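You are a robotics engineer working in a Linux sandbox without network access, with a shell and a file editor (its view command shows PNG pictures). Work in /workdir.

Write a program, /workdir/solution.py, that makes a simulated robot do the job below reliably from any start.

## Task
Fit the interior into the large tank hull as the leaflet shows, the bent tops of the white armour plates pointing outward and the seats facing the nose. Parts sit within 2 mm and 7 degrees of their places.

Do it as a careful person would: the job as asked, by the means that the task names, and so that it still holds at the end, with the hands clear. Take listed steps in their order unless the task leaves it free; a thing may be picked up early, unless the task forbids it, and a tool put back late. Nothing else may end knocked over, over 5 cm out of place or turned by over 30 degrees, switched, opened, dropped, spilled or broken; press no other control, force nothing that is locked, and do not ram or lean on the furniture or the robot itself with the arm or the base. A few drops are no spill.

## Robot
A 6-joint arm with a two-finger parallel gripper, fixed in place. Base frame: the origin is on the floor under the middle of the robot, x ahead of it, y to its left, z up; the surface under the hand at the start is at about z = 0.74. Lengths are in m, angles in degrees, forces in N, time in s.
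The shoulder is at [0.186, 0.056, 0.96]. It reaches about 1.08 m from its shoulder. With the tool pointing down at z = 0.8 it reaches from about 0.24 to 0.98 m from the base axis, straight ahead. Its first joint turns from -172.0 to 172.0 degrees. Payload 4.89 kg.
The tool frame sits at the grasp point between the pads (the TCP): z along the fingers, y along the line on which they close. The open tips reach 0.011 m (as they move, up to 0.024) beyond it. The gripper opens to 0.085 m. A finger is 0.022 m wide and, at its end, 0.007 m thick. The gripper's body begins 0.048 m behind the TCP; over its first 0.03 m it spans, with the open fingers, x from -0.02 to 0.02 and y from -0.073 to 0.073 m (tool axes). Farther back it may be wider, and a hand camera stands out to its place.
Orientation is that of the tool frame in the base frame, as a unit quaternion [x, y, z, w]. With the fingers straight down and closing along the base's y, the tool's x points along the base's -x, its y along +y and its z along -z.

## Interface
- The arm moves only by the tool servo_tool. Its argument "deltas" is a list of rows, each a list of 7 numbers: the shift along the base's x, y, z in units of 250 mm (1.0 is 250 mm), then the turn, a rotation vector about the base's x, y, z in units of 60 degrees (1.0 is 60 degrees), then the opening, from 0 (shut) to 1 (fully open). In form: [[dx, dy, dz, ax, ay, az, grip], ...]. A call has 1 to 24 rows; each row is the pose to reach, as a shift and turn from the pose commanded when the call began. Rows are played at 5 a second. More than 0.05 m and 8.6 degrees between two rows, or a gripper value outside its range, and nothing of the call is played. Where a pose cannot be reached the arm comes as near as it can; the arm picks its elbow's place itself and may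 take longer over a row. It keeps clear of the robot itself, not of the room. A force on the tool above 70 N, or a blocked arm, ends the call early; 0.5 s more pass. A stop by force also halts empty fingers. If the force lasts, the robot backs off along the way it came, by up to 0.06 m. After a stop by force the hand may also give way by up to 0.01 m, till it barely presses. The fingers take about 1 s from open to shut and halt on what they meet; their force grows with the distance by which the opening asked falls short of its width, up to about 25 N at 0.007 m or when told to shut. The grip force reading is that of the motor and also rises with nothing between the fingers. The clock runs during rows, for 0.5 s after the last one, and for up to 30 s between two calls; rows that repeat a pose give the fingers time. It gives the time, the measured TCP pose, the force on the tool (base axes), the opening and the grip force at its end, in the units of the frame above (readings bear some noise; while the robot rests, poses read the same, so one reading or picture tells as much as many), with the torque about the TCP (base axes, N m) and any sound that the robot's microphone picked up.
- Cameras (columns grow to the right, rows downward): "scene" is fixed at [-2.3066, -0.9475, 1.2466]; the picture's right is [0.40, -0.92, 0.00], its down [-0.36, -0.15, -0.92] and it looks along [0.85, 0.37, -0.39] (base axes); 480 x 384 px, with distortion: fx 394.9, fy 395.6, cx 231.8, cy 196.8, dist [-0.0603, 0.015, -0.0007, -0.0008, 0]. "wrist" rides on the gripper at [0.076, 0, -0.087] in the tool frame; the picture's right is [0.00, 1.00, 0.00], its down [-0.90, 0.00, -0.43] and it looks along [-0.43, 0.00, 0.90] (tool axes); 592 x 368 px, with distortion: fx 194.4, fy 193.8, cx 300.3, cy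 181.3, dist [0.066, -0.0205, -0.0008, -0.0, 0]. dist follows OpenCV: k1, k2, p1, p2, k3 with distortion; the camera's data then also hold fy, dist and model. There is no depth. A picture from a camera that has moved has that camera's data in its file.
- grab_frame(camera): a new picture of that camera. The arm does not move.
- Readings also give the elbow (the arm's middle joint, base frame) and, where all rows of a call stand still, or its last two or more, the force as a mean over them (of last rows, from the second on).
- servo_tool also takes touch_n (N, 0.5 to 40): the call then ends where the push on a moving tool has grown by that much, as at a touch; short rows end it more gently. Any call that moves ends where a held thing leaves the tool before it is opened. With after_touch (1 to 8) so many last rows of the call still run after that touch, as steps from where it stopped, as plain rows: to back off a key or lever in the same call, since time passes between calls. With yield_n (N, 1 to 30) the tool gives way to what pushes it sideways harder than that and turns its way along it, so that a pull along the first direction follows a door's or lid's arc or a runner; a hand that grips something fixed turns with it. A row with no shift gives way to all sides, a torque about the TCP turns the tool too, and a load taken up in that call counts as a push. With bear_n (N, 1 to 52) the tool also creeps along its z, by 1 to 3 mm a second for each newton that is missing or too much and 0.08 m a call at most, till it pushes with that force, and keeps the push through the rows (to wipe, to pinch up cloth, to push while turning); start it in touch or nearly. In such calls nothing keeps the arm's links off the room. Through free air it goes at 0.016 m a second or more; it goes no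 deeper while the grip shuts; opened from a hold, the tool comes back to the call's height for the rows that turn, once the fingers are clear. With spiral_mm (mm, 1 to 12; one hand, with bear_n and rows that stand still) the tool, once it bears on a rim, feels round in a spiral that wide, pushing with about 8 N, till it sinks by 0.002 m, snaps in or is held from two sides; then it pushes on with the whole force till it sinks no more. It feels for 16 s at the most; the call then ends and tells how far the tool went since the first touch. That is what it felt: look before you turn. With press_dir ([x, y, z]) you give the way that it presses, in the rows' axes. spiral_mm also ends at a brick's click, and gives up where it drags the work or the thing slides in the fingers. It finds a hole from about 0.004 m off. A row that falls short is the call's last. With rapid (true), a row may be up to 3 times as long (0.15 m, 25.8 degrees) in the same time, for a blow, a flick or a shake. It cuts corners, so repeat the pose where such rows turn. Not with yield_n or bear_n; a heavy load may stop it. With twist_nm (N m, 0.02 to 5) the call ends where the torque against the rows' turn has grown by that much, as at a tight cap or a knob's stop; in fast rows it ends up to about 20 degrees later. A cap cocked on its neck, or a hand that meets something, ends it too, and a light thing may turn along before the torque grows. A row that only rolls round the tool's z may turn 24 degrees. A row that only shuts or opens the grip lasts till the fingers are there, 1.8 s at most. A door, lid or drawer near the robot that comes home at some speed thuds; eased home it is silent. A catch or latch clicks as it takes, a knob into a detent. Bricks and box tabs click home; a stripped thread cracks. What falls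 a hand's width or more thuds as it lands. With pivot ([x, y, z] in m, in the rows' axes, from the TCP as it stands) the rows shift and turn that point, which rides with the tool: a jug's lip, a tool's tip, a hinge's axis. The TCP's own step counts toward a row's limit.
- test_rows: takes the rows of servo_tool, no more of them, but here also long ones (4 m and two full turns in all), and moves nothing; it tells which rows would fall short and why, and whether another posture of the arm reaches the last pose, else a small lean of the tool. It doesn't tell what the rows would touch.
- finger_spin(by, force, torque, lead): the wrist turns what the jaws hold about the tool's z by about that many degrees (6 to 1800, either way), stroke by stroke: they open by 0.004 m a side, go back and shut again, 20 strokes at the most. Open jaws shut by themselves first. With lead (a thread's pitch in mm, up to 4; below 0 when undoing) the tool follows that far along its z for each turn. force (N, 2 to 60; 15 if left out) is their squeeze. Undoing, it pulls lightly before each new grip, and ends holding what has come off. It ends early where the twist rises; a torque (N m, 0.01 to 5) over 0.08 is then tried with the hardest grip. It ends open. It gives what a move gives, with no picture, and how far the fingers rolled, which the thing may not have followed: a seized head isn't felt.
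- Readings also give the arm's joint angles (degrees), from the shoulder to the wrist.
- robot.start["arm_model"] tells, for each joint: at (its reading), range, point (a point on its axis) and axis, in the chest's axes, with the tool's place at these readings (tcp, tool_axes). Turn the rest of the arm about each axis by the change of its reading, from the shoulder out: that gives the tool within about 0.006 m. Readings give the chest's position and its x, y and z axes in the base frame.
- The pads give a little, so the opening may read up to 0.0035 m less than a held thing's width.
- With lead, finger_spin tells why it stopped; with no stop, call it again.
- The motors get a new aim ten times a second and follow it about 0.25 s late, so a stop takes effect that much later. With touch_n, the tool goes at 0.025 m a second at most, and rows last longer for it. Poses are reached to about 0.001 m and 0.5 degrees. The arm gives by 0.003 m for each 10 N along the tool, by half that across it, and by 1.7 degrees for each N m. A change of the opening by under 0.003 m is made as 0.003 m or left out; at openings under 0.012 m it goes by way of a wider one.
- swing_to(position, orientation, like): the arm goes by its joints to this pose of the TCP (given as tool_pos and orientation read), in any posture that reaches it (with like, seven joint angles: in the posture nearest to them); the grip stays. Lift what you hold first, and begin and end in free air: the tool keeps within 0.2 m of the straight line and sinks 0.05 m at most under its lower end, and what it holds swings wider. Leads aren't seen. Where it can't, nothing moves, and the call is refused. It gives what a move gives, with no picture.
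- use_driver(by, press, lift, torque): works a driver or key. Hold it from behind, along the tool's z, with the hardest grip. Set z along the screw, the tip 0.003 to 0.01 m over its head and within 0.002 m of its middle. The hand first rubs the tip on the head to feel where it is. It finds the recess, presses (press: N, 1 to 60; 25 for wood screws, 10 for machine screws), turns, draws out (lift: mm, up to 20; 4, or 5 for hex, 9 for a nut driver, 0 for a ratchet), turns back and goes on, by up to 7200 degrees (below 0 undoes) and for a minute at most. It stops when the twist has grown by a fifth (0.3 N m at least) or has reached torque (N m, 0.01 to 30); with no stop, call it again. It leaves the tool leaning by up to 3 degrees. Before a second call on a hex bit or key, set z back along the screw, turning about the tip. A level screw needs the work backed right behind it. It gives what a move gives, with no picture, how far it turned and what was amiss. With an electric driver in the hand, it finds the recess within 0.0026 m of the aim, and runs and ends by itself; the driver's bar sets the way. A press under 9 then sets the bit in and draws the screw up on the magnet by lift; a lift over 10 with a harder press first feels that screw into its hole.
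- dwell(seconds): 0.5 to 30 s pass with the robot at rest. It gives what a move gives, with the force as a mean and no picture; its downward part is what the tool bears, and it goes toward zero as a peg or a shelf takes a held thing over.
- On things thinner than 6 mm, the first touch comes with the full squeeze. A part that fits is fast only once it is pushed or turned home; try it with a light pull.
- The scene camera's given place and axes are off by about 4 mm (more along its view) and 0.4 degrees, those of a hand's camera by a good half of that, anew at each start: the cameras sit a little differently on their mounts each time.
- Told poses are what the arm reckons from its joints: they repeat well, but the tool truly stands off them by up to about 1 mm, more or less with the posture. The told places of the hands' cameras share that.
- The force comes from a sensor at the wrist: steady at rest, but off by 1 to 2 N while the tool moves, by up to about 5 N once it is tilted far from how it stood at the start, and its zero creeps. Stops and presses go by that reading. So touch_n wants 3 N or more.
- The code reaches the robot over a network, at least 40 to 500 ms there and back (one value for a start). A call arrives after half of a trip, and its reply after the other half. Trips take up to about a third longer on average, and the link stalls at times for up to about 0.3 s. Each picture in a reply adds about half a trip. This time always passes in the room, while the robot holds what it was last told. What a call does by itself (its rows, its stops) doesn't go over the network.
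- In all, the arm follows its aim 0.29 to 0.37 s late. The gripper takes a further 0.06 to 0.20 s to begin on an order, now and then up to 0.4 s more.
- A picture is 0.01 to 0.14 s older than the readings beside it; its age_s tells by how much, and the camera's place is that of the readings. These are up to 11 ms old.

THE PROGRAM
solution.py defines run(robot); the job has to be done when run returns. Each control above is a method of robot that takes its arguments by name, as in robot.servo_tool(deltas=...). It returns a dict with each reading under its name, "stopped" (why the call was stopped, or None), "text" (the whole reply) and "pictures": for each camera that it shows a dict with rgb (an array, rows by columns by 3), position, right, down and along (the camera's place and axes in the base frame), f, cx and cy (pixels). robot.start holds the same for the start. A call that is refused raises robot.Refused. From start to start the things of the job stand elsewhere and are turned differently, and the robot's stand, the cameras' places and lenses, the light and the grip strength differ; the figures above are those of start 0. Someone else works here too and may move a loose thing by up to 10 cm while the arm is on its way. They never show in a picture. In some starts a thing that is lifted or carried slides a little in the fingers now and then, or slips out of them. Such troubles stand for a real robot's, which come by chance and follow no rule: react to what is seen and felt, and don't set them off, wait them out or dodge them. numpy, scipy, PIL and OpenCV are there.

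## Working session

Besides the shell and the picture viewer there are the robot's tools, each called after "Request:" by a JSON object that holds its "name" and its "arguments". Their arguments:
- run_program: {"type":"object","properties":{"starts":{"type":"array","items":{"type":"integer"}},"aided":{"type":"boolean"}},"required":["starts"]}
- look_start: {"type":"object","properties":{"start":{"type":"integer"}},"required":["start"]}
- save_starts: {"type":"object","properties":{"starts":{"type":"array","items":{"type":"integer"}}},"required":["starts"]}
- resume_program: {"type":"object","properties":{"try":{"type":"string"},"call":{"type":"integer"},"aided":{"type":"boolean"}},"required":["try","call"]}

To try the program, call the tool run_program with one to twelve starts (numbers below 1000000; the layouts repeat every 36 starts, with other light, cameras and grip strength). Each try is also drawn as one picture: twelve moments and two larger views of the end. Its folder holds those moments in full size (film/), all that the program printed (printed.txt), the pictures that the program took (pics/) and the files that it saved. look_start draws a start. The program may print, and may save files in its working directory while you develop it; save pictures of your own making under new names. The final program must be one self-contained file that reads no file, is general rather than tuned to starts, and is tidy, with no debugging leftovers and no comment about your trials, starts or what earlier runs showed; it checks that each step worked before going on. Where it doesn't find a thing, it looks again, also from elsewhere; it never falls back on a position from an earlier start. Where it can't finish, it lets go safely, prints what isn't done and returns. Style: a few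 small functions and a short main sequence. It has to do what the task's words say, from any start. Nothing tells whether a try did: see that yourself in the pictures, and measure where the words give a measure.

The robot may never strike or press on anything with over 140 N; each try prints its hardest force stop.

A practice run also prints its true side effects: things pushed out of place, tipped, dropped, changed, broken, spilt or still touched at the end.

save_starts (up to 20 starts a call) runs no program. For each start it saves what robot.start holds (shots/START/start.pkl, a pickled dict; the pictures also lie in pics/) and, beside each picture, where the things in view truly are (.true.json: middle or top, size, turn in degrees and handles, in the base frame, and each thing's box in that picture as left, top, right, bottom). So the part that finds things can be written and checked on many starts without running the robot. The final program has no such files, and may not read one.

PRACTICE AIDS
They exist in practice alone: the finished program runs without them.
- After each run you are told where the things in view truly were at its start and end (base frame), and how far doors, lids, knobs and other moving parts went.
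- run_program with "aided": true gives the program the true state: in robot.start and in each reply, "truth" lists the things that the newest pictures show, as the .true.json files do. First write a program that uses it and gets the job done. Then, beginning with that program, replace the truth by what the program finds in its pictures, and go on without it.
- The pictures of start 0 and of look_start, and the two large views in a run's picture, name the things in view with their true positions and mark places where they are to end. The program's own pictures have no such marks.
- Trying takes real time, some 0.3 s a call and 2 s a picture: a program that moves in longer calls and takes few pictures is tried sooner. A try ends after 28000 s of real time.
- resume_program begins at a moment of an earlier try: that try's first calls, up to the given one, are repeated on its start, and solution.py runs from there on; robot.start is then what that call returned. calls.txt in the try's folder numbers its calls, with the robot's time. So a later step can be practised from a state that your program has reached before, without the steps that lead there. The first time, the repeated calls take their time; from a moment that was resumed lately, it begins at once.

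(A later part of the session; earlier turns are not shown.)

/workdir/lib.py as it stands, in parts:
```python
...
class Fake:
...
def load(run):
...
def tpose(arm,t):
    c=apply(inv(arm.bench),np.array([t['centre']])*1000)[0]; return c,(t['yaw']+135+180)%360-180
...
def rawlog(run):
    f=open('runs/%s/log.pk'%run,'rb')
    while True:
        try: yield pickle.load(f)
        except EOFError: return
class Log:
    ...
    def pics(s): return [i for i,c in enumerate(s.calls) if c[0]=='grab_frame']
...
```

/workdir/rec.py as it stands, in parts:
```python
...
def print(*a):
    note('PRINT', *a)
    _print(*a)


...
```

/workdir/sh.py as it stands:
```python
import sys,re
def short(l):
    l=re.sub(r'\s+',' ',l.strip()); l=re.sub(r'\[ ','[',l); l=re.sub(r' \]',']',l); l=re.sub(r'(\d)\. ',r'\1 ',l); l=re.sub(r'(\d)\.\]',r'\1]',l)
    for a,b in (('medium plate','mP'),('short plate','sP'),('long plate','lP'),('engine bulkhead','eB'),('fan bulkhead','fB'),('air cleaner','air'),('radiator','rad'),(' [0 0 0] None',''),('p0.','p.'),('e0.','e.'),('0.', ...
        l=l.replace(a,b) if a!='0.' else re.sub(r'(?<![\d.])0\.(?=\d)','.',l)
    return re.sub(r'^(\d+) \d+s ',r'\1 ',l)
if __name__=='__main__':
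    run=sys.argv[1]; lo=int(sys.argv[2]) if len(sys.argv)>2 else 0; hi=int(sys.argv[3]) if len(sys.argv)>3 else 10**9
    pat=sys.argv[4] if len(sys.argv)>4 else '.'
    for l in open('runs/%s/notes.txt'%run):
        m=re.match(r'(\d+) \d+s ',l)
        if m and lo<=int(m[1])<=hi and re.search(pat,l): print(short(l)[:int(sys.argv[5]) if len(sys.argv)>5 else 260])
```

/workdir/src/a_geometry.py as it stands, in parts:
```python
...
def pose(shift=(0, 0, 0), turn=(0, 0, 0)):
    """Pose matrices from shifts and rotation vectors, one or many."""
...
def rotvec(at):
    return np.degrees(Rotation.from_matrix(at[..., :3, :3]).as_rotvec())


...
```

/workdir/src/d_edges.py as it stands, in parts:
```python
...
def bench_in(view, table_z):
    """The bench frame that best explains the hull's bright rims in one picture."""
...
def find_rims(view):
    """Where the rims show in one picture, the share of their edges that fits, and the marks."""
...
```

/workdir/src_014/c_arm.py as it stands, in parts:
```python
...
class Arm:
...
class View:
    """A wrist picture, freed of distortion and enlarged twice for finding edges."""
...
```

View /workdir/v/a.png

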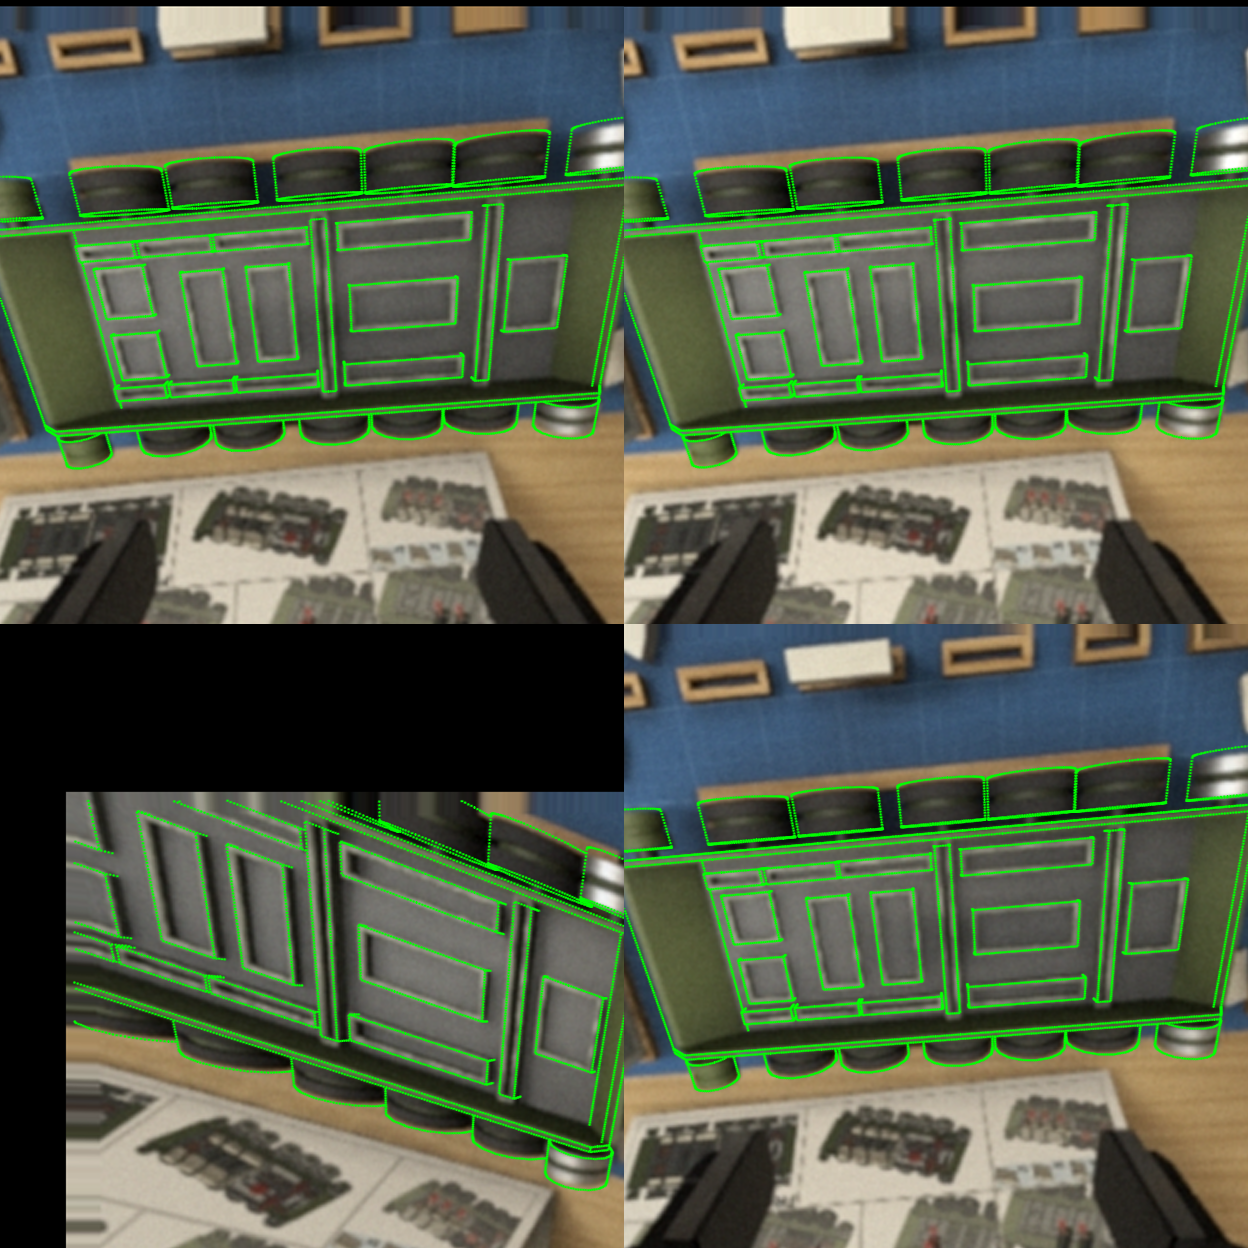

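```bash
cd /workdir && ls shots | tr '\n' ' '; cat > t.py <<'E'
from lib import *
import glob
def one(tag,st):
    arm=Arm(Fake(st)); v=View(arm,st['pictures']['wrist']); b=bench_in(v,740); arm.bench=b; f=find_rims(v)
    w=[]
    for d in (pose((30,20,0),10*Z),pose(turn=180*Z),pose((0,-150,0))):
        arm.bench=b@d; w.append(find_rims(v)[1])
    print(tag,arm.told[:3,3].round(),b[:2,3].round(),rotvec(b)[2].round(),'%.2f'%f[1],sum(len(m[0]) for m in f[2]),np.array(w))
for f in sorted(glob.glob('runs/020_*')): one(f[-3:],next(rawlog(f[5:]))[2])
for s in range(0,36,2):
    try: one(s,pickle.load(open('shots/%d/start.pkl'%s,'rb')))
    except FileNotFoundError: pass
E
python3 t.py
```

```text
0 1 10 11 12 13 14 15 16 17 18 19 2 20 21 22 23 24 25 26 27 28 29 3 30 31 32 33 34 35 4 5 6 7 8 9 101 [ 264. -420. 1022.] [ 406. -621.] -135.0 0.79 788 [0.21 0.31 0.28]
102 [  85. -622. 1083.] [ 359. -522.] 44.0 0.34 1061 [0.28 0.29 0.43]
103 [ 354. -410. 1040.] [ 509. -516.] -135.0 0.72 1061 [0.2  0.34 0.25]
104 [ 395. -457. 1063.] [ 480. -553.] -135.0 0.66 1123 [0.2  0.31 0.25]
105 [ 334. -474. 1079.] [ 408. -553.] -135.0 0.71 1135 [0.21 0.35 0.26]
106 [-162. -759. 1010.] [ 125. -673.] -135.0 0.24 1099 [0.17 0.24 0.13]
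107 [ 387. -383. 1029.] [ 512. -585.] -135.0 0.93 805 [0.28 0.37 0.33]
108 [ 498. -241. 1114.] [ 447. -519.] -135.0 0.59 1113 [0.18 0.31 0.24]
109 [-109. -768. 1082.] [ -64. -808.] 47.0 0.17 1256 [0.09 0.11 0.14]
110 [ 602.  -56. 1084.] [ 522. -365.] 45.0 0.37 1091 [0.16 0.29 0.17]
111 [ 353. -449. 1015.] [ 514. -518.] -135.0 0.61 1045 [0.22 0.36 0.25]
112 [ 278. -340. 1105.] [ 513. -582.] -135.0 0.69 630 [0.3  0.39 0.33]
0 [ 353. -330. 1062.] [ 440. -516.] -135.0 0.84 1073 [0.22 0.38 0.24]
2 [ 438. -252. 1115.] [ 447. -446.] -135.0 0.89 1123 [0.26 0.39 0.31]
4 [ 549. -214. 1079.] [ 515. -590.] -135.0 0.97 993 [0.25 0.44 0.33]
6 [ 207. -562. 1100.] [ 483. -554.] -135.0 0.61 1093 [0.24 0.37 0.28]
8 [ -86. -771. 1034.] [ -60. -744.] 45.0 0.17 1266 [0.09 0.2  0.18]
10 [ 298. -497. 1082.] [ 444. -519.] -135.0 0.88 1125 [0.28 0.42 0.29]
12 [ 302. -522. 1042.] [ 410. -551.] -135.0 0.59 1135 [0.18 0.31 0.25]
14 [  98. -451. 1069.] [ 234. -561.] -136.0 0.17 1099 [0.15 0.2  0.13]
16 [ 428. -395. 1111.] [ 375. -587.] -135.0 0.89 1211 [0.23 0.35 0.27]
18 [ -12. -561. 1104.] [ 286. -496.] -135.0 0.26 1111 [0.28 0.31 0.18]
20 [  40. -481. 1044.] [ 264. -471.] 42.0 0.31 1111 [0.16 0.23 0.49]
22 [ 119. -483. 1092.] [ 407. -697.] -135.0 0.66 560 [0.31 0.38 0.33]
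24 [ 129. -444. 1101.] [ 375. -590.] -135.0 0.81 817 [0.34 0.42 0.35]
26 [ 511. -164. 1074.] [ 591. -501.] 45.0 0.47 928 [0.25 0.37 0.32]
28 [ 330. -494. 1033.] [ 449. -519.] -135.0 0.70 1125 [0.22 0.37 0.27]
30 [ 374. -308. 1095.] [ 518. -585.] -135.0 0.92 754 [0.28 0.39 0.35]
32 [ 406. -403. 1043.] [ 480. -553.] -135.0 0.61 1099 [0.18 0.31 0.24]
34 [ 449. -261. 1064.] [ 493. -607.] 47.0 0.35 928 [0.18 0.28 0.17]
```

```bash
cd /workdir && for s in 102 105 107; do echo == $s; python3 sh.py 020_start$s 0 9999 'again|PRINT|STOPPED|review|SEATED|cpu|pinched|pushed' 170; done
```

```text
== 102
49 again <gearbox [-246.2 -90.9 26] t1 p.86 e.71> <gearbox [-246.1 -90.9 26.1] t1 p.85 e.71> <gearbox [-246.2 -90.9 26] t1 p.86 e.71>
53 again <gearbox [-246.1 -90.9 26.2] t0 p.84 e.71> <gearbox [-246.1 -90.9 26.2] t0 p.84 e.72> <gearbox [-246.1 -90.9 26.2] t0 p.84 e.72>
65 pushed [-.4 0 -.1] [.1 .1 2]
71 SEATED <gearbox [-143 .5 54] t0 p.82 e.70S> [0 .5 0] [0 0 -0]
93 SEATED <engine [-57.9 .2 57.8] t0 p.64 e.78S> [.1 .2 -.2] [-.1 -0 -.1]
115 SEATED <air [-58.5 .7 87.8] t0 p1.13 e.91S> [-.5 .7 .3] [0 -0 0]
138 pushed [1.1 1.7 6.6] [.4 -.5 1.1]
141 pushed [-.1 -.6 6.5] [.6 -1 1.1]
144 pushed [.3 -0 6.4] [.3 -.3 1.2]
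154 again <rad [-58.1 43.7 55.2] t0 p.80 e.77S> <rad [-58.1 43.7 55.2] t0 p.79 e.77S> <rad [-58.1 43.7 55.2] t0 p.80 e.77S>
154 SEATED <rad [-58.1 43.7 55.2] t0 p.80 e.77S> [-.1 -.3 -.5] [.2 0 .1]
175 SEATED <rad [-57.9 -44.4 55.4] t0 p.83 e.77S> [.1 -.4 -.3] [.1 0 -.1]
199 pushed [.3 -.6 2.5] [.3 .3 4.6]
202 pushed [-.2 -.2 2.5] [-.5 -.1 .9]
208 SEATED <locker [27.8 -.2 38.3] t0 p.79 e.90S> [-.2 -.2 -.1] [0 -.1 -.2]
226 pushed [-0 0 1.2] [-.4 .7 4.9]
232 SEATED <locker [69.5 .1 38.6] t0 p.80 e.92S> [-.5 .1 .1] [-0 -.1 0]
254 SEATED <seat [121.5 21.3 49.9] t0 p1.15 e.67S> [-.5 .3 -.1] [0 -.1 -.1]
271 pushed [-.2 -.3 3.3] [-.3 .4 -1]
274 pushed [.9 .1 4.2] [-.6 .9 -.2]
277 pushed [-.4 -.7 -.3] [-.6 -.1 -.7]
283 SEATED <seat [121.6 -21 49.8] t0 p1.04 e.71S> [-.4 -0 -.2] [-0 -0 0]
304 SEATED <eB [-6.4 -.3 55] t0 p.24 e.81S> [-.4 -.3 -0] [0 -.2 -0]
325 SEATED <fB [-111.9 .1 54.8] t1 p.98 e.84S> [.1 .1 -.2] [0 -.5 -.1]
341 pushed [.3 -.5 -.1] [.5 -.2 2.3]
348 SEATED <lP [30.5 50.6 55.4] t1 p.23 e.95S> [.5 .2 -.6] [-.9 0 -.1]
364 pushed [-.7 -.4 -.5] [-2.5 1 2.2]
383 pushed [.2 -.8 -.3] [-.2 0 1.6]
390 SEATED <mP [83.5 51.3 55.7] t2 p.35 e.84S> [.5 .9 -.3] [-1.8 0 -.3]
425 pushed [.2 -.5 7.4] [.4 -.3 1.2]
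428 pushed [1 -0 7] [1.7 0 .4]
431 pushed [.2 .1 7.5] [.4 -1.7 1.2]
434 pushed [.2 .5 7.3] [-.3 -.5 1]
437 pushed [.1 -.5 7.3] [.7 -2.2 1]
446 SEATED <sP [125.9 51.5 55.7] t2 p.37 e.85S> [-.1 1.1 -.3] [-2.5 -0 .2]
468 SEATED <lP [29.9 -50.8 55.4] t1 p.26 e.96S> [-.1 -.4 -.6] [1 -0 -.2]
484 pushed [.3 .6 -0] [1.9 -.3 .7]
502 pushed [.3 .1 -.2] [.1 .5 1.9]
509 SEATED <mP [83.2 -50.9 55.5] t1 p.34 e.84S> [.2 -.5 -.5] [1.3 0 0]
567 SEATED <sP [126.1 -50.8 55.7] t1 p.31 e.81S> [.1 -.4 -.3] [1.1 0 -0]
579 review <gearbox [-143 .5 54] t0 p.82 e.70S> <gearbox [-142.8 -0 54.1] t0 p.98 e.59S> 2
579 review <engine [-57.9 .2 57.8] t0 p.64 e.78S> [] 0
583 review <air [-58.5 .7 87.8] t0 p1.13 e.91S> <air [-58.3 .4 88.1] t0 p1.18 e.93S> 4
583 review <rad [-58.1 43.7 55.2] t0 p.80 e.77S> <rad [-57.9 43.9 55.6] t0 p.96 e.70S> 4
583 review <rad [-57.9 -44.4 55.4] t0 p.83 e.77S> <rad [-57.7 -44 55.5] t0 p.98 e.70S> 4
583 review <locker [27.8 -.2 38.3] t0 p.79 e.90S> <locker [28.2 .4 38.6] t0 p.90 e.91S> 4
583 review <locker [69.5 .1 38.6] t0 p.80 e.92S> <locker [70 .4 38.6] t0 p.84 e.89S> 4
583 review <seat [121.5 21.3 49.9] t0 p1.15 e.67S> <seat [122 21.3 50.1] t0 p1.09 e.71S> 2
583 review <seat [121.6 -21 49.8] t0 p1.04 e.71S> <seat [122.1 -20.9 50] t0 p1.14 e.62S> 2
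583 review <eB [-6.4 -.3 55] t0 p.24 e.81S> <eB [-5.7 0 55.3] t1 p.23 e.71S> 4
583 review <fB [-111.9 .1 54.8] t1 p.98 e.84S> <fB [-111.6 .2 55.1] t0 p1.05 e.86S> 2
583 review <lP [30.5 50.6 55.4] t1 p.23 e.95S> <lP [30.1 52.7 55.3] t5 p.48 e.90S> 4
583 review <mP [83.5 51.3 55.7] t2 p.35 e.84S> <mP [83 52.7 55.3] t5 p.45 e.81S> 4
583 review <sP [125.9 51.5 55.7] t2 p.37 e.85S> <sP [126 52.5 55.3] t5 p.32 e.84S> 2
583 review <lP [29.9 -50.8 55.4] t1 p.26 e.96S> <lP [30 -51.8 55.5] t4 p.39 e.90S> 4
583 review <mP [83.2 -50.9 55.5] t1 p.34 e.84S> <mP [83.1 -51.6 55.5] t2 p.35 e.84S> 4
583 review <sP [126.1 -50.8 55.7] t1 p.31 e.81S> <sP [126.2 -50.7 55.9] t1 p.30 e.92S> 2
584 PRINT All parts are fitted.
585 cpu 323.22
== 105
47 again <gearbox [-256.1 -106 26.3] t0 p.84 e.70> <gearbox [-256 -106 26.3] t0 p.83 e.70> <gearbox [-256.1 -106 26.3] t0 p.84 e.70>
51 again <gearbox [-256.1 -106 26.2] t0 p.83 e.70> <gearbox [-256.1 -106 26.3] t0 p.83 e.69> <gearbox [-256.1 -106 26.2] t0 p.83 e.70>
68 SEATED <gearbox [-143 .4 54.4] t0 p.82 e.70S> [0 .4 .4] [-0 0 -0]
89 SEATED <engine [-57.8 -.1 57.6] t0 p.59 e.85S> [.2 -.1 -.4] [.1 0 -.1]
110 SEATED <air [-58.7 .4 87.9] t0 p1.11 e.91S> [-.7 .4 .4] [-0 -0 0]
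131 SEATED <rad [-58.3 43.8 55.5] t0 p.77 e.80S> [-.3 -.2 -.1] [.1 -0 -.1]
152 SEATED <rad [-58.5 -44.2 55.3] t0 p.77 e.65S> [-.5 -.2 -.3] [.1 -0 -.2]
173 SEATED <locker [27.9 .4 38.7] t0 p.82 e.96S> [-.1 .4 .3] [-0 -0 .2]
194 SEATED <locker [70.1 .1 38.6] t0 p.81 e.92S> [.1 .1 .2] [-0 -.1 -.1]
210 pushed [.1 .5 -.3] [-.9 -.2 2.2]
216 SEATED <seat [121.7 21 50] t0 p1.12 e.67S> [-.3 0 -0] [0 -.1 0]
233 pushed [.1 -.3 .3] [1.6 -.9 4.3]
239 SEATED <seat [121.8 -21.1 50] t0 p1.00 e.71S> [-.2 -.1 0] [0 0 -.2]
256 pushed [-.2 .1 .3] [-.4 1 1.1]
262 SEATED <eB [-7.1 -.4 55.4] t1 p.27 e.86S> [-1.1 -.4 .4] [0 -.5 .1]
278 pushed [-.6 0 -0] [0 2 1.5]
284 SEATED <fB [-112.8 -.1 55] t1 p1.02 e.85S> [-.8 -.1 -0] [0 -.9 -.1]
300 pushed [-.2 -0 6.6] [.7 -.5 0]
303 pushed [1.2 .1 8] [.6 -.6 0]
306 pushed [-1.4 -.3 -.1] [.6 -.3 1]
313 SEATED <lP [30.5 51.2 55.5] t2 p.40 e.94S> [.5 .8 -.5] [-1.8 0 -.3]
370 SEATED <mP [83.1 50.9 55.5] t1 p.33 e.87S> [.1 .5 -.5] [-1.4 -0 .1]
391 PRINT no free way was found for the arm
408 pushed [0 -.6 -.1] [1.1 2.4 -1.6]
433 SEATED <sP [125.9 51.2 55.5] t3 p.33 e.90S> [-.1 .8 -.5] [-2.8 0 -.2]
455 SEATED <lP [30 -51.6 55.5] t3 p.40 e.95S> [0 -1.2 -.5] [2.8 0 -.1]
473 pushed [.8 -.5 1.5] [-.1 2 .2]
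509 SEATED <mP [83.1 -51.5 55.7] t2 p.33 e.81S> [.1 -1.1 -.3] [2.2 -0 -.2]
544 pushed [-.1 -.1 6.8] [-.8 1.9 .4]
547 pushed [.4 .2 7.2] [-.7 1.6 .2]
556 SEATED <sP [126 -50.9 55.6] t1 p.40 e.91S> [-0 -.5 -.4] [.9 0 -.2]
568 review <gearbox [-143 .4 54.4] t0 p.82 e.70S> <gearbox [-142.6 .5 54.3] t0 p1.04 e.65S> 3
568 review <engine [-57.8 -.1 57.6] t0 p.59 e.85S> [] 0
572 review <air [-58.7 .4 87.9] t0 p1.11 e.91S> <air [-58.4 .3 88.3] t0 p1.17 e.92S> 4
572 review <rad [-58.3 43.8 55.5] t0 p.77 e.80S> <rad [-58 43.7 55.6] t0 p1.01 e.70S> 4
572 review <rad [-58.5 -44.2 55.3] t0 p.77 e.65S> <rad [-58.3 -44.2 55.6] t0 p1.04 e.69S> 4
572 review <locker [27.9 .4 38.7] t0 p.82 e.96S> <locker [27.9 .1 38.8] t0 p.87 e.92S> 4
572 review <locker [70.1 .1 38.6] t0 p.81 e.92S> <locker [70 -.4 38.7] t0 p.80 e.91S> 4
572 review <seat [121.7 21 50] t0 p1.12 e.67S> <seat [121.6 20.8 49.9] t0 p1.14 e.61S> 2
572 review <seat [121.8 -21.1 50] t0 p1.00 e.71S> <seat [121.6 -21.1 49.9] t0 p1.11 e.63S> 2
572 review <eB [-7.1 -.4 55.4] t1 p.27 e.86S> <eB [-6 -.2 55.1] t0 p.30 e.84S> 4
572 review <fB [-112.8 -.1 55] t1 p1.02 e.85S> <fB [-111.9 .4 55.2] t0 p.97 e.84S> 3
572 review <lP [30.5 51.2 55.5] t2 p.40 e.94S> <lP [30.1 52.3 55.4] t5 p.48 e.83S> 3
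572 review <mP [83.1 50.9 55.5] t1 p.33 e.87S> <mP [82.7 52.2 55.4] t4 p.50 e.87S> 4
572 review <sP [125.9 51.2 55.5] t3 p.33 e.90S> <sP [125.5 52.1 55.2] t5 p.45 e.88S> 2
572 review <lP [30 -51.6 55.5] t3 p.40 e.95S> <lP [29.9 -52.6 55.7] t5 p.37 e.76S> 4
572 review <mP [83.1 -51.5 55.7] t2 p.33 e.81S> <mP [82.9 -52 55.6] t3 p.47 e.74S> 4
572 review <sP [126 -50.9 55.6] t1 p.40 e.91S> <sP [125.8 -51.1 55.7] t1 p.35 e.81S> 2
573 PRINT All parts are fitted.
574 cpu 354.49
== 107
55 pushed [.1 -.2 .2] [.4 -.9 3.9]
61 SEATED <gearbox [-142.9 .1 54] t0 p.83 e.74S> [.1 .1 0] [0 0 0]
82 SEATED <engine [-57.9 -.2 58.1] t0 p.62 e.84S> [.1 -.2 .1] [.1 0 .2]
103 SEATED <air [-57.8 .1 87.8] t0 p1.11 e.93S> [.2 .1 .3] [0 0 -0]
124 SEATED <rad [-58 44 55.6] t0 p.82 e.80S> [0 -0 -0] [0 0 0]
144 pushed [-1 .2 4.8] [-.3 -.8 1.3]
147 pushed [.1 1.1 4] [.4 -1 1.6]
153 SEATED <rad [-57.7 -43.8 55.3] t0 p.81 e.82S> [.3 .2 -.3] [-.1 0 -.1]
199 again <locker [-359.1 -150.8 9.8] t179 p.95 e.88> <locker [-359.1 -150.7 9.8] t179 p.96 e.88> <locker [-359.1 -150.7 9.8] t179 p.96 e.88>
236 pushed [-.3 .8 1.8] [.9 -1.3 7.1]
242 SEATED <locker [28.1 -.2 38.2] t0 p.79 e.92S> [.1 -.2 -.3] [0 0 -0]
263 SEATED <locker [70.2 .2 38.5] t0 p.80 e.96S> [.2 .2 .1] [-0 -0 -.2]
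284 SEATED <seat [122.2 20.6 50] t0 p1.06 e.78S> [.2 -.4 -0] [0 .1 -.1]
306 SEATED <seat [122.3 -21.4 49.9] t0 p1.15 e.72S> [.3 -.4 -.1] [-0 -0 -.3]
329 SEATED <eB [-6.3 -.7 55] t0 p.25 e.90S> [-.3 -.7 0] [0 -.3 -.1]
345 pushed [-.2 .9 2.5] [-2.3 0 3.4]
351 SEATED <fB [-112.1 -.7 54.9] t0 p.99 e.85S> [-.1 -.7 -.1] [0 -.5 -.1]
367 pushed [-.2 -.3 6.4] [-.8 -.2 0]
370 pushed [.6 .1 7.4] [.2 .1 .6]
373 pushed [-.8 .2 6.8] [-1 -1.2 .2]
376 pushed [.1 .3 6.7] [-.1 -.7 .6]
379 pushed [-.3 -.3 -.5] [.3 -1.1 2.8]
386 SEATED <lP [30 50.2 55.3] t0 p.22 e.94S> [0 -.2 -.7] [-.4 0 -.1]
423 pushed [.5 -1.1 1.7] [-3.3 .8 1]
442 pushed [-.6 -.5 -.5] [.7 -.5 3.1]
449 SEATED <mP [83 50.7 55.4] t1 p.36 e.93S> [0 .3 -.6] [-1 0 .1]
465 pushed [-.2 -.2 1.1] [1.9 -1.7 7.3]
506 pushed [-3.4 .1 8.1] [.6 -.9 .6]
538 SEATED <sP [126.8 52 55.4] t4 p.37 e.82S> [.8 1.6 -.6] [-3.9 0 -.3]
554 pushed [.5 -.7 -0] [.2 -.1 3]
561 SEATED <lP [30.5 -51.5 55.4] t2 p.29 e.95S> [.5 -1.1 -.6] [1.9 0 -.1]
595 pushed [.1 -.5 6.8] [.2 -1.1 1.7]
598 pushed [1.4 -.4 6.7] [.4 -.4 2.1]
601 pushed [-.6 .1 7.6] [-.2 -1.4 1.6]
604 pushed [.3 -.7 7.1] [.1 -.4 .7]
607 pushed [.4 -1.4 -.4] [.3 0 3.4]
614 SEATED <mP [83.4 -51.2 55.8] t1 p.30 e.89S> [.4 -.8 -.2] [1.1 0 -.1]
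650 pushed [-.7 1 .6] [.7 -3.2 8.5]
668 pushed [-.2 .3 7] [-1 -1.4 1.2]
671 pushed [.9 .1 6.4] [.5 -.5 .2]
674 pushed [-0 .3 6.9] [0 -1.5 1.8]
677 pushed [.4 .1 6.3] [-.2 -.9 .1]
680 pushed [.1 -.6 -.4] [.9 -1.7 2.7]
687 SEATED <sP [126.6 -51.4 55.6] t1 p.34 e.85S> [.6 -1 -.4] [1.3 0 -.2]
699 review <gearbox [-142.9 .1 54] t0 p.83 e.74S> <gearbox [-142.6 -.5 53.8] t0 p.97 e.74S> 3
699 review <engine [-57.9 -.2 58.1] t0 p.62 e.84S> [] 0
703 review <air [-57.8 .1 87.8] t0 p1.11 e.93S> <air [-57.6 -1 87.7] t0 p1.19 e.93S> 4
703 review <rad [-58 44 55.6] t0 p.82 e.80S> <rad [-57.3 43.6 56.1] t0 p1.02 e.62S> 4
703 review <rad [-57.7 -43.8 55.3] t0 p.81 e.82S> <rad [-57.7 -44.3 55.4] t0 p1.03 e.75S> 4
703 review <locker [28.1 -.2 38.2] t0 p.79 e.92S> <locker [28.4 -.9 38.6] t0 p.86 e.96S> 4
703 review <locker [70.2 .2 38.5] t0 p.80 e.96S> <locker [70.4 -.6 38.5] t0 p.81 e.94S> 4
703 review <seat [122.2 20.6 50] t0 p1.06 e.78S> <seat [122.3 20.3 49.7] t0 p1.13 e.73S> 2
703 review <seat [122.3 -21.4 49.9] t0 p1.15 e.72S> <seat [122.4 -21.5 50] t0 p1.13 e.69S> 2
703 review <eB [-6.3 -.7 55] t0 p.25 e.90S> <eB [-5.3 -1.1 54.8] t1 p.24 e.76S> 4
703 review <fB [-112.1 -.7 54.9] t0 p.99 e.85S> <fB [-111.6 -.4 55.3] t1 p1.01 e.85S> 3
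703 review <lP [30 50.2 55.3] t0 p.22 e.94S> <lP [30.9 51.8 54.8] t5 p.50 e.93S> 3
703 review <mP [83 50.7 55.4] t1 p.36 e.93S> <mP [83.8 52 55] t4 p.51 e.83S> 4
703 review <sP [126.8 52 55.4] t4 p.37 e.82S> <sP [126.5 51.7 55.1] t5 p.47 e.88S> 2
703 review <lP [30.5 -51.5 55.4] t2 p.29 e.95S> <lP [30.2 -53 55.2] t6 p.34 e.93S> 4
703 review <mP [83.4 -51.2 55.8] t1 p.30 e.89S> <mP [83.1 -52.2 55.3] t2 p.40 e.82S> 4
703 review <sP [126.6 -51.4 55.6] t1 p.34 e.85S> <sP [126.7 -51.4 55.7] t1 p.32 e.91S> 2
704 PRINT All parts are fitted.
705 cpu 228.50
```

```bash
cd /workdir && cat > t.py <<'E'
from lib import *
run=sys.argv[1]
L=Log(run)
T=None
rows={}
for n in L.pics():
    tm=L.calls[n][2].get('time_s')
    for t in L.calls[n][2].get('truth',[]):
        if 'armour' in t['name']:
            c,y=tpose(L.arm,t)
            if abs(c[0])<150 and abs(c[1])<60 and abs(c[2]-56)<2: rows.setdefault((t['name'][:4],np.sign(c[1])),[]).append((n,tm,c,t['tilt']))
for k,r in rows.items():
    print(k,' '.join('%d:%s/%.1f'%(n,t,abs(c[1])-50.4) for i,(n,tm,c,t) in enumerate(r) if i==0 or i==len(r)-1 or t!=r[i-1][3]))
print([t for t in L.calls[L.pics()[-1]][2]['truth'] if 'long' in t['name']][0])
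E
for s in 102 105 107; do python3 t.py 020_start$s; done; grep -E '^(348|400|450|500|550|585) ' runs/020_start102/calls.txt
```

```text
('long', np.float64(1.0)) 346:1/0.3 388:2/1.0 444:5/1.7 585:5/2.4
('medi', np.float64(1.0)) 388:2/0.4 421:3/0.4 444:5/2.5 585:5/2.5
('shor', np.float64(1.0)) 444:3/1.1 490:5/1.8 585:5/1.8
('long', np.float64(-1.0)) 466:1/0.7 507:2/1.4 557:3/1.4 585:3/1.4
('medi', np.float64(-1.0)) 507:1/0.7 540:2/1.4 565:3/1.4 585:3/1.4
('shor', np.float64(-1.0)) 565:1/0.6 585:1/0.6
{'name': 'long inner armour plate', 'centre': [0.458, -0.572, 0.804], 'size': [0.052, 0.013, 0.056], 'yaw': 45.0, 'tilt': 3, 'foot_top_z': [0.775, 0.832]}
('long', np.float64(1.0)) 311:2/1.1 360:3/1.1 389:4/1.8 404:5/1.8 574:5/2.5
('medi', np.float64(1.0)) 368:2/0.4 417:3/1.1 431:5/1.8 574:5/2.5
('shor', np.float64(1.0)) 431:3/1.1 487:5/1.8 566:5/1.8
('long', np.float64(-1.0)) 453:2/1.3 495:5/2.0 574:5/2.0
('medi', np.float64(-1.0)) 495:5/2.7 507:1/1.3 532:2/1.3 554:3/1.3 574:3/1.3
('shor', np.float64(-1.0)) 554:0/0.6 574:0/0.6
{'name': 'long inner armour plate', 'centre': [0.352, -0.535, 0.804], 'size': [0.052, 0.013, 0.056], 'yaw': 45.0, 'tilt': 5, 'foot_top_z': [0.775, 0.832]}
('long', np.float64(1.0)) 384:1/0.1 438:2/0.8 447:3/0.8 469:5/2.2 705:5/1.5
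('medi', np.float64(1.0)) 447:1/0.1 469:2/0.8 511:5/1.5 705:5/2.2
('shor', np.float64(1.0)) 511:5/2.2 705:5/1.5
('long', np.float64(-1.0)) 559:1/0.9 581:2/1.6 612:5/3.0 705:5/3.0
('medi', np.float64(-1.0)) 612:0/0.9 685:2/1.6 705:2/1.6
('shor', np.float64(-1.0)) 685:0/0.9 705:0/0.9
{'name': 'long inner armour plate', 'centre': [0.457, -0.57, 0.804], 'size': [0.052, 0.013, 0.056], 'yaw': 45.0, 'tilt': 5, 'foot_top_z': [0.775, 0.832]}
348 845.7 s grab_frame
400 966.2 s servo_tool
450 1072.9 s grab_frame
500 1185.3 s servo_tool
550 1298.6 s servo_tool
585 1370.7 s grab_frame
```

```bash
cd /workdir && python3 sh.py 020_start109 39 75 . 250; echo ...; python3 sh.py 020_start109 250 999 . 330 | grep -v -E 'reached|hover|follow'
```

```text
49 found <lP [-190.2 -159.3 27.3] t4 p.66 e.83S> <lP [39.8 -146.7 27.4] t4 p.59 e.88S> <rad [-335.3 21 27.6] t0 p.64 e.74S> <rad [-335.2 74.8 27.4] t0 p.61 e.71S> <fB [-245.1 25.2 26.9] t0 p.72 e.84S> <eB [244.9 24.8 27.1] t0 p.52 e.65S> <sP [-362.1 
53 check <gearbox [-338 -214.6 21.8] t12 p.72 e.68> -> <gearbox [-337.9 -214.6 22.2] t12 p.71 e.68> <gearbox [-337.9 -214.6 22.2] t12 p.71 e.68>
57 again <gearbox [-338 -214.7 22.1] t12 p.65 e.64> <gearbox [-338 -214.7 22.1] t12 p.65 e.65> <gearbox [-338 -214.7 22.2] t12 p.65 e.65>
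61 again <gearbox [-338 -214.7 22.2] t12 p.65 e.64> <gearbox [-338 -214.7 22.2] t12 p.65 e.64> <gearbox [-338 -214.7 22.2] t12 p.65 e.64>
61 plan <gearbox [-338 -214.7 22.2] t12 p.65 e.64> [-337,-209 d0 w34 L12 h44 c1.6] [-143,0 d5 w34 L0 h-90 c1.5] n2
63 before <gearbox [-338 -214.7 22.2] t12 p.65 e.64> <gearbox [-338 -214.7 22.1] t12 p.65 e.63> <gearbox [-337.8 -214.9 22.1] t12 p.64 e.72>
64 reached [-0 -.1 .8] [1 .4 .5]
67 lifted True 34 33.90 [.9 0 -1]
70 in hand <gearbox [-143.8 -.2 123.2] t0 p.62 e.28> <gearbox [-144 -.7 117.2] t0 p.82 e.65> [.5 -0 6.1] .27 33.90
71 hover [.2 .6 1.5]
73 landed [0 0] [.1 -.4 6.7] [.3 .3 1]
75 landed [1.1 0] [.5 .6 6.7] [.7 1.1 .6]
...
255 check <locker [28 0 38.5] t0 p.85 e.91> -> <locker [28.4 .3 38.5] t0 p.82 e.94S> <locker [28.4 .3 38.5] t0 p.82 e.94S>
255 SEATED <locker [28.4 .3 38.5] t0 p.82 e.94S> [.4 .3 .1] [-0 -0 -.1]
259 check <locker [451.6 -89.3 3.1] t0 p.73 e.78> -> <locker [451.9 -88.9 2.6] t0 p.72 e.94> <locker [451.9 -88.9 2.6] t0 p.72 e.94>
259 plan <locker [451.9 -88.9 2.6] t0 p.72 e.94> [451,-88 d0 w22 L0 h5 c1.8] [70,0 d5 w22 L0 h-90 c2.0] n2
262 before <locker [451.9 -88.9 2.6] t0 p.72 e.94> <locker [451.8 -88.9 2.7] t0 p.78 e.90> <locker [451.8 -88.9 2.7] t0 p.92 e.85>
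266 lifted True 22 21.80 [0 .2 -.6]
268 in hand <locker [69.1 .2 108.9] t0 p.91 e.72> <locker [69.1 .3 108.9] t0 p.91 e.75> [-.3 0 -.1] -.10 21.80
271 landed [0 0] [.3 -.1 4.1] [-.2 .4 .2]
272 pushed [.2 -.2 .4] [0 .3 2.9]
278 check <locker [70 0 38.5] t0 p.72 e.94> -> <locker [70.2 .2 38.6] t0 p.79 e.89S> <locker [70.2 .2 38.6] t0 p.79 e.89S>
278 SEATED <locker [70.2 .2 38.6] t0 p.79 e.89S> [.2 .2 .2] [0 -.1 .2]
282 check <seat [332.9 -90.3 22.6] t1 p.59 e.65> -> <seat [332.9 -90.2 22] t1 p.70 e.76> <seat [332.9 -90.2 22] t1 p.70 e.77>
282 plan <seat [332.9 -90.2 22] t1 p.70 e.77> [333,-90 d0 w26 L1 h-0 c1.8] [122,21 d5 w26 L0 h180 c1.8] n2
285 before <seat [332.9 -90.2 22] t1 p.70 e.77> <seat [332.9 -90.1 21.9] t0 p.74 e.74> <seat [332.9 -90.1 21.9] t0 p.82 e.69>
289 lifted True 26 26.10 [-.2 .2 -.6]
292 in hand <seat [122.4 20.8 119.3] t1 p1.36 e.67> <seat [123.1 20.8 119.1] t1 p1.35 e.79> [-.7 0 .2] -.94 26.10
295 landed [0 0] [-0 0 3.7] [-.3 .1 -.3]
296 pushed [.1 0 -0] [.1 .2 2.3]
302 check <seat [122 21 50] t0 p.70 e.77> -> <seat [122.1 21 49.9] t0 p1.04 e.70S> <seat [122.1 21 49.9] t0 p1.04 e.70S>
302 SEATED <seat [122.1 21 49.9] t0 p1.04 e.70S> [.1 0 -.1] [-0 .1 -.3]
306 check <seat [-165.8 -45.8 29.9] t137 p.60 e.61> -> <seat [-166.7 -45.5 29.8] t136 p.32 e.34> <seat [-166.6 -57.8 16.7] t88 p.99 e.92>
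306 plan <seat [-166.6 -57.8 16.7] t88 p.99 e.92> [-188,-57 d0 w26 L37 h-6 c3.5] [-495,-44 d0 w26 L33 h-45 c3.2] [-495,-44 d0 w7 L57 h135 c4.3] [-480,-60 d0 w7 L34 h135 c4.5] [-480,-60 d0 w26 L11 h45 c1.9] [122,-21 d5 w26 L11 h0 c2.4] n55 [-28.3 -28.3 0] None
309 before <seat [-166.6 -57.8 16.7] t88 p.99 e.92> <seat [-166.6 -57.2 17.5] t88 p.41 e.56> <seat [-166.6 -57.2 17.5] t88 p-.08 e.20>
309 PRINT the seat is not where it was
314 check <seat [-166.6 -57.8 16.7] t88 p.99 e.92> -> <seat [-166.9 -58.2 20] t87 p-.31 e.15> <seat [-161.9 -44.9 33.8] t125 p.70 e.55>
318 again <seat [-180.9 -30.3 61.1] t145 p.30 e.78> <seat [-151.4 -33.2 39.2] t40 p.55 e.41> <seat [-180.9 -30.3 61.1] t145 p.30 e.78>
322 again <seat [-177.6 -25.3 56.4] t138 p.29 e.62> <seat [-165 -36.8 43.6] t75 p.30 e.35> <seat [-177.6 -25.3 56.4] t138 p.29 e.62>
350 found <lP [-190 -160.6 27] t7 p.68 e.93S> <lP [39.8 -145.6 27.1] t7 p.60 e.91S> <fB [-244.9 25.4 27.2] t0 p.73 e.80S> <eB [245.2 25 27.2] t0 p.57 e.81S> <sP [-361.9 -126.9 6.4] t89 p.81 e.84> <mP [271.9 -175 6.5] t90 p.80 e.83> <sP [327.9 -169 6.6] t90 p.77 e.81> <mP [205.9 -194.9 6.1] t89 p.76 e.85> <seat [459.5 11.7 14.2] 
354 check <seat [459.5 11.7 14.2] t1 p.46 e.72> -> <seat [459 11.8 13.7] t0 p.57 e.68> <seat [459 11.8 13.7] t0 p.58 e.69>
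359 again <seat [459 11.8 14] t0 p.52 e.68> <seat [459 11.8 14.1] t0 p.53 e.67> <seat [459 11.8 14.1] t0 p.53 e.67>
364 again <seat [459 11.8 13.6] t0 p.51 e.65> <seat [459 11.9 13.7] t1 p.50 e.65> <seat [458.9 11.8 13.8] t1 p.53 e.66>
364 plan <seat [458.9 11.8 13.8] t1 p.53 e.66> [459,11 d0 w7 L12 h-128 c3.3] [122,-21 d5 w7 L11 h-90 c3.3] n2
367 before <seat [458.9 11.8 13.8] t1 p.53 e.66> <seat [458.9 11.7 13.7] t1 p.32 e.59> <seat [458.9 11.7 13.7] t1 p-.97 e.06>
367 PRINT the seat is not where it was
372 check <seat [458.9 11.8 13.8] t1 p.53 e.66> -> <seat [458.9 12.2 14.6] t2 p-.97 e.06> <seat [458.9 12.2 14.6] t2 p-.97 e.06>
376 check <seat [459.9 -88.4 14.5] t1 p.67 e.70> -> <seat [459.8 -87.9 14.1] t0 p.61 e.63> <seat [459.9 -87.8 14.1] t0 p.61 e.65>
380 again <seat [459.9 -87.9 14.6] t1 p.59 e.67> <seat [459.9 -87.9 14.6] t1 p.58 e.67> <seat [459.9 -87.9 14.6] t1 p.59 e.67>
384 again <seat [459.8 -87.8 14.1] t0 p.59 e.67> <seat [459.9 -87.9 14.5] t0 p.58 e.67> <seat [459.9 -87.9 14.5] t0 p.58 e.67>
384 plan <seat [459.9 -87.9 14.5] t0 p.58 e.67> [459,-87 d0 w26 L11 h-38 c2.2] [122,-21 d5 w26 L11 h0 c2.6] n10
386 before <seat [459.9 -87.9 14.5] t0 p.58 e.67> <seat [459.8 -88 14.7] t0 p.62 e.67> <seat [459.7 -88 14.7] t0 p.78 e.70>
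390 lifted True 26 26.10 [-.1 1 -1.2]
391 STOPPED stopped in row 7: the held thing left the tool; the commanded pose is now the measured one []
393 PRINT the arm was stopped on its way
397 check <seat [340.6 -64.1 22.3] t1 p.58 e.67> -> <seat [340.8 -63.1 23.2] t2 p-1.00 e.12> <seat [340.8 -63.1 23.2] t2 p-1.00 e.12>
401 check <seat [370.9 -.8 12.7] t88 p.70 e.75> -> <seat [370.7 -.9 12.9] t88 p.69 e.66> <seat [370.7 -.9 13] t88 p.70 e.68>
406 again <seat [370.6 -1.1 13.2] t89 p.77 e.70> <seat [370.6 -1.1 13.2] t90 p.77 e.70> <seat [370.6 -1.1 13.2] t89 p.77 e.70>
410 again <seat [370.7 -1.1 13.1] t89 p.77 e.70> <seat [370.7 -1.1 13.2] t89 p.77 e.70> <seat [370.7 -1.1 13.2] t89 p.77 e.70>
410 PRINT no way was found to take the seat
414 check <seat [370.7 -1.1 13.2] t89 p.77 e.70> -> <seat [370.8 -1.2 12.5] t88 p.83 e.76> <seat [370.8 -1.2 12.5] t88 p.83 e.76>
414 PRINT no way was found to take the seat
418 check <seat [370.8 -1.2 12.5] t88 p.83 e.76> -> <seat [370.6 -1.1 12.5] t89 p.77 e.76> <seat [370.6 -1 12.6] t89 p.77 e.80>
418 PRINT no way was found to take the seat
422 check <seat [370.6 -1 12.6] t89 p.77 e.80> -> <seat [370.5 -1 13] t91 p.73 e.75> <seat [370.5 -1 13] t91 p.73 e.75>
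422 PRINT no way was found to take the seat
426 check <seat [370.5 -1 13] t91 p.73 e.75> -> <seat [370.5 -.6 13.1] t90 p.77 e.79> <seat [370.6 -.6 13.1] t91 p.76 e.82>
426 PRINT no way was found to take the seat
426 PRINT the seat could not be fitted
426 PRINT Not fitted: seat, eB, fB, lP, mP, sP, lP, mP, sP
427 cpu 729.38
```

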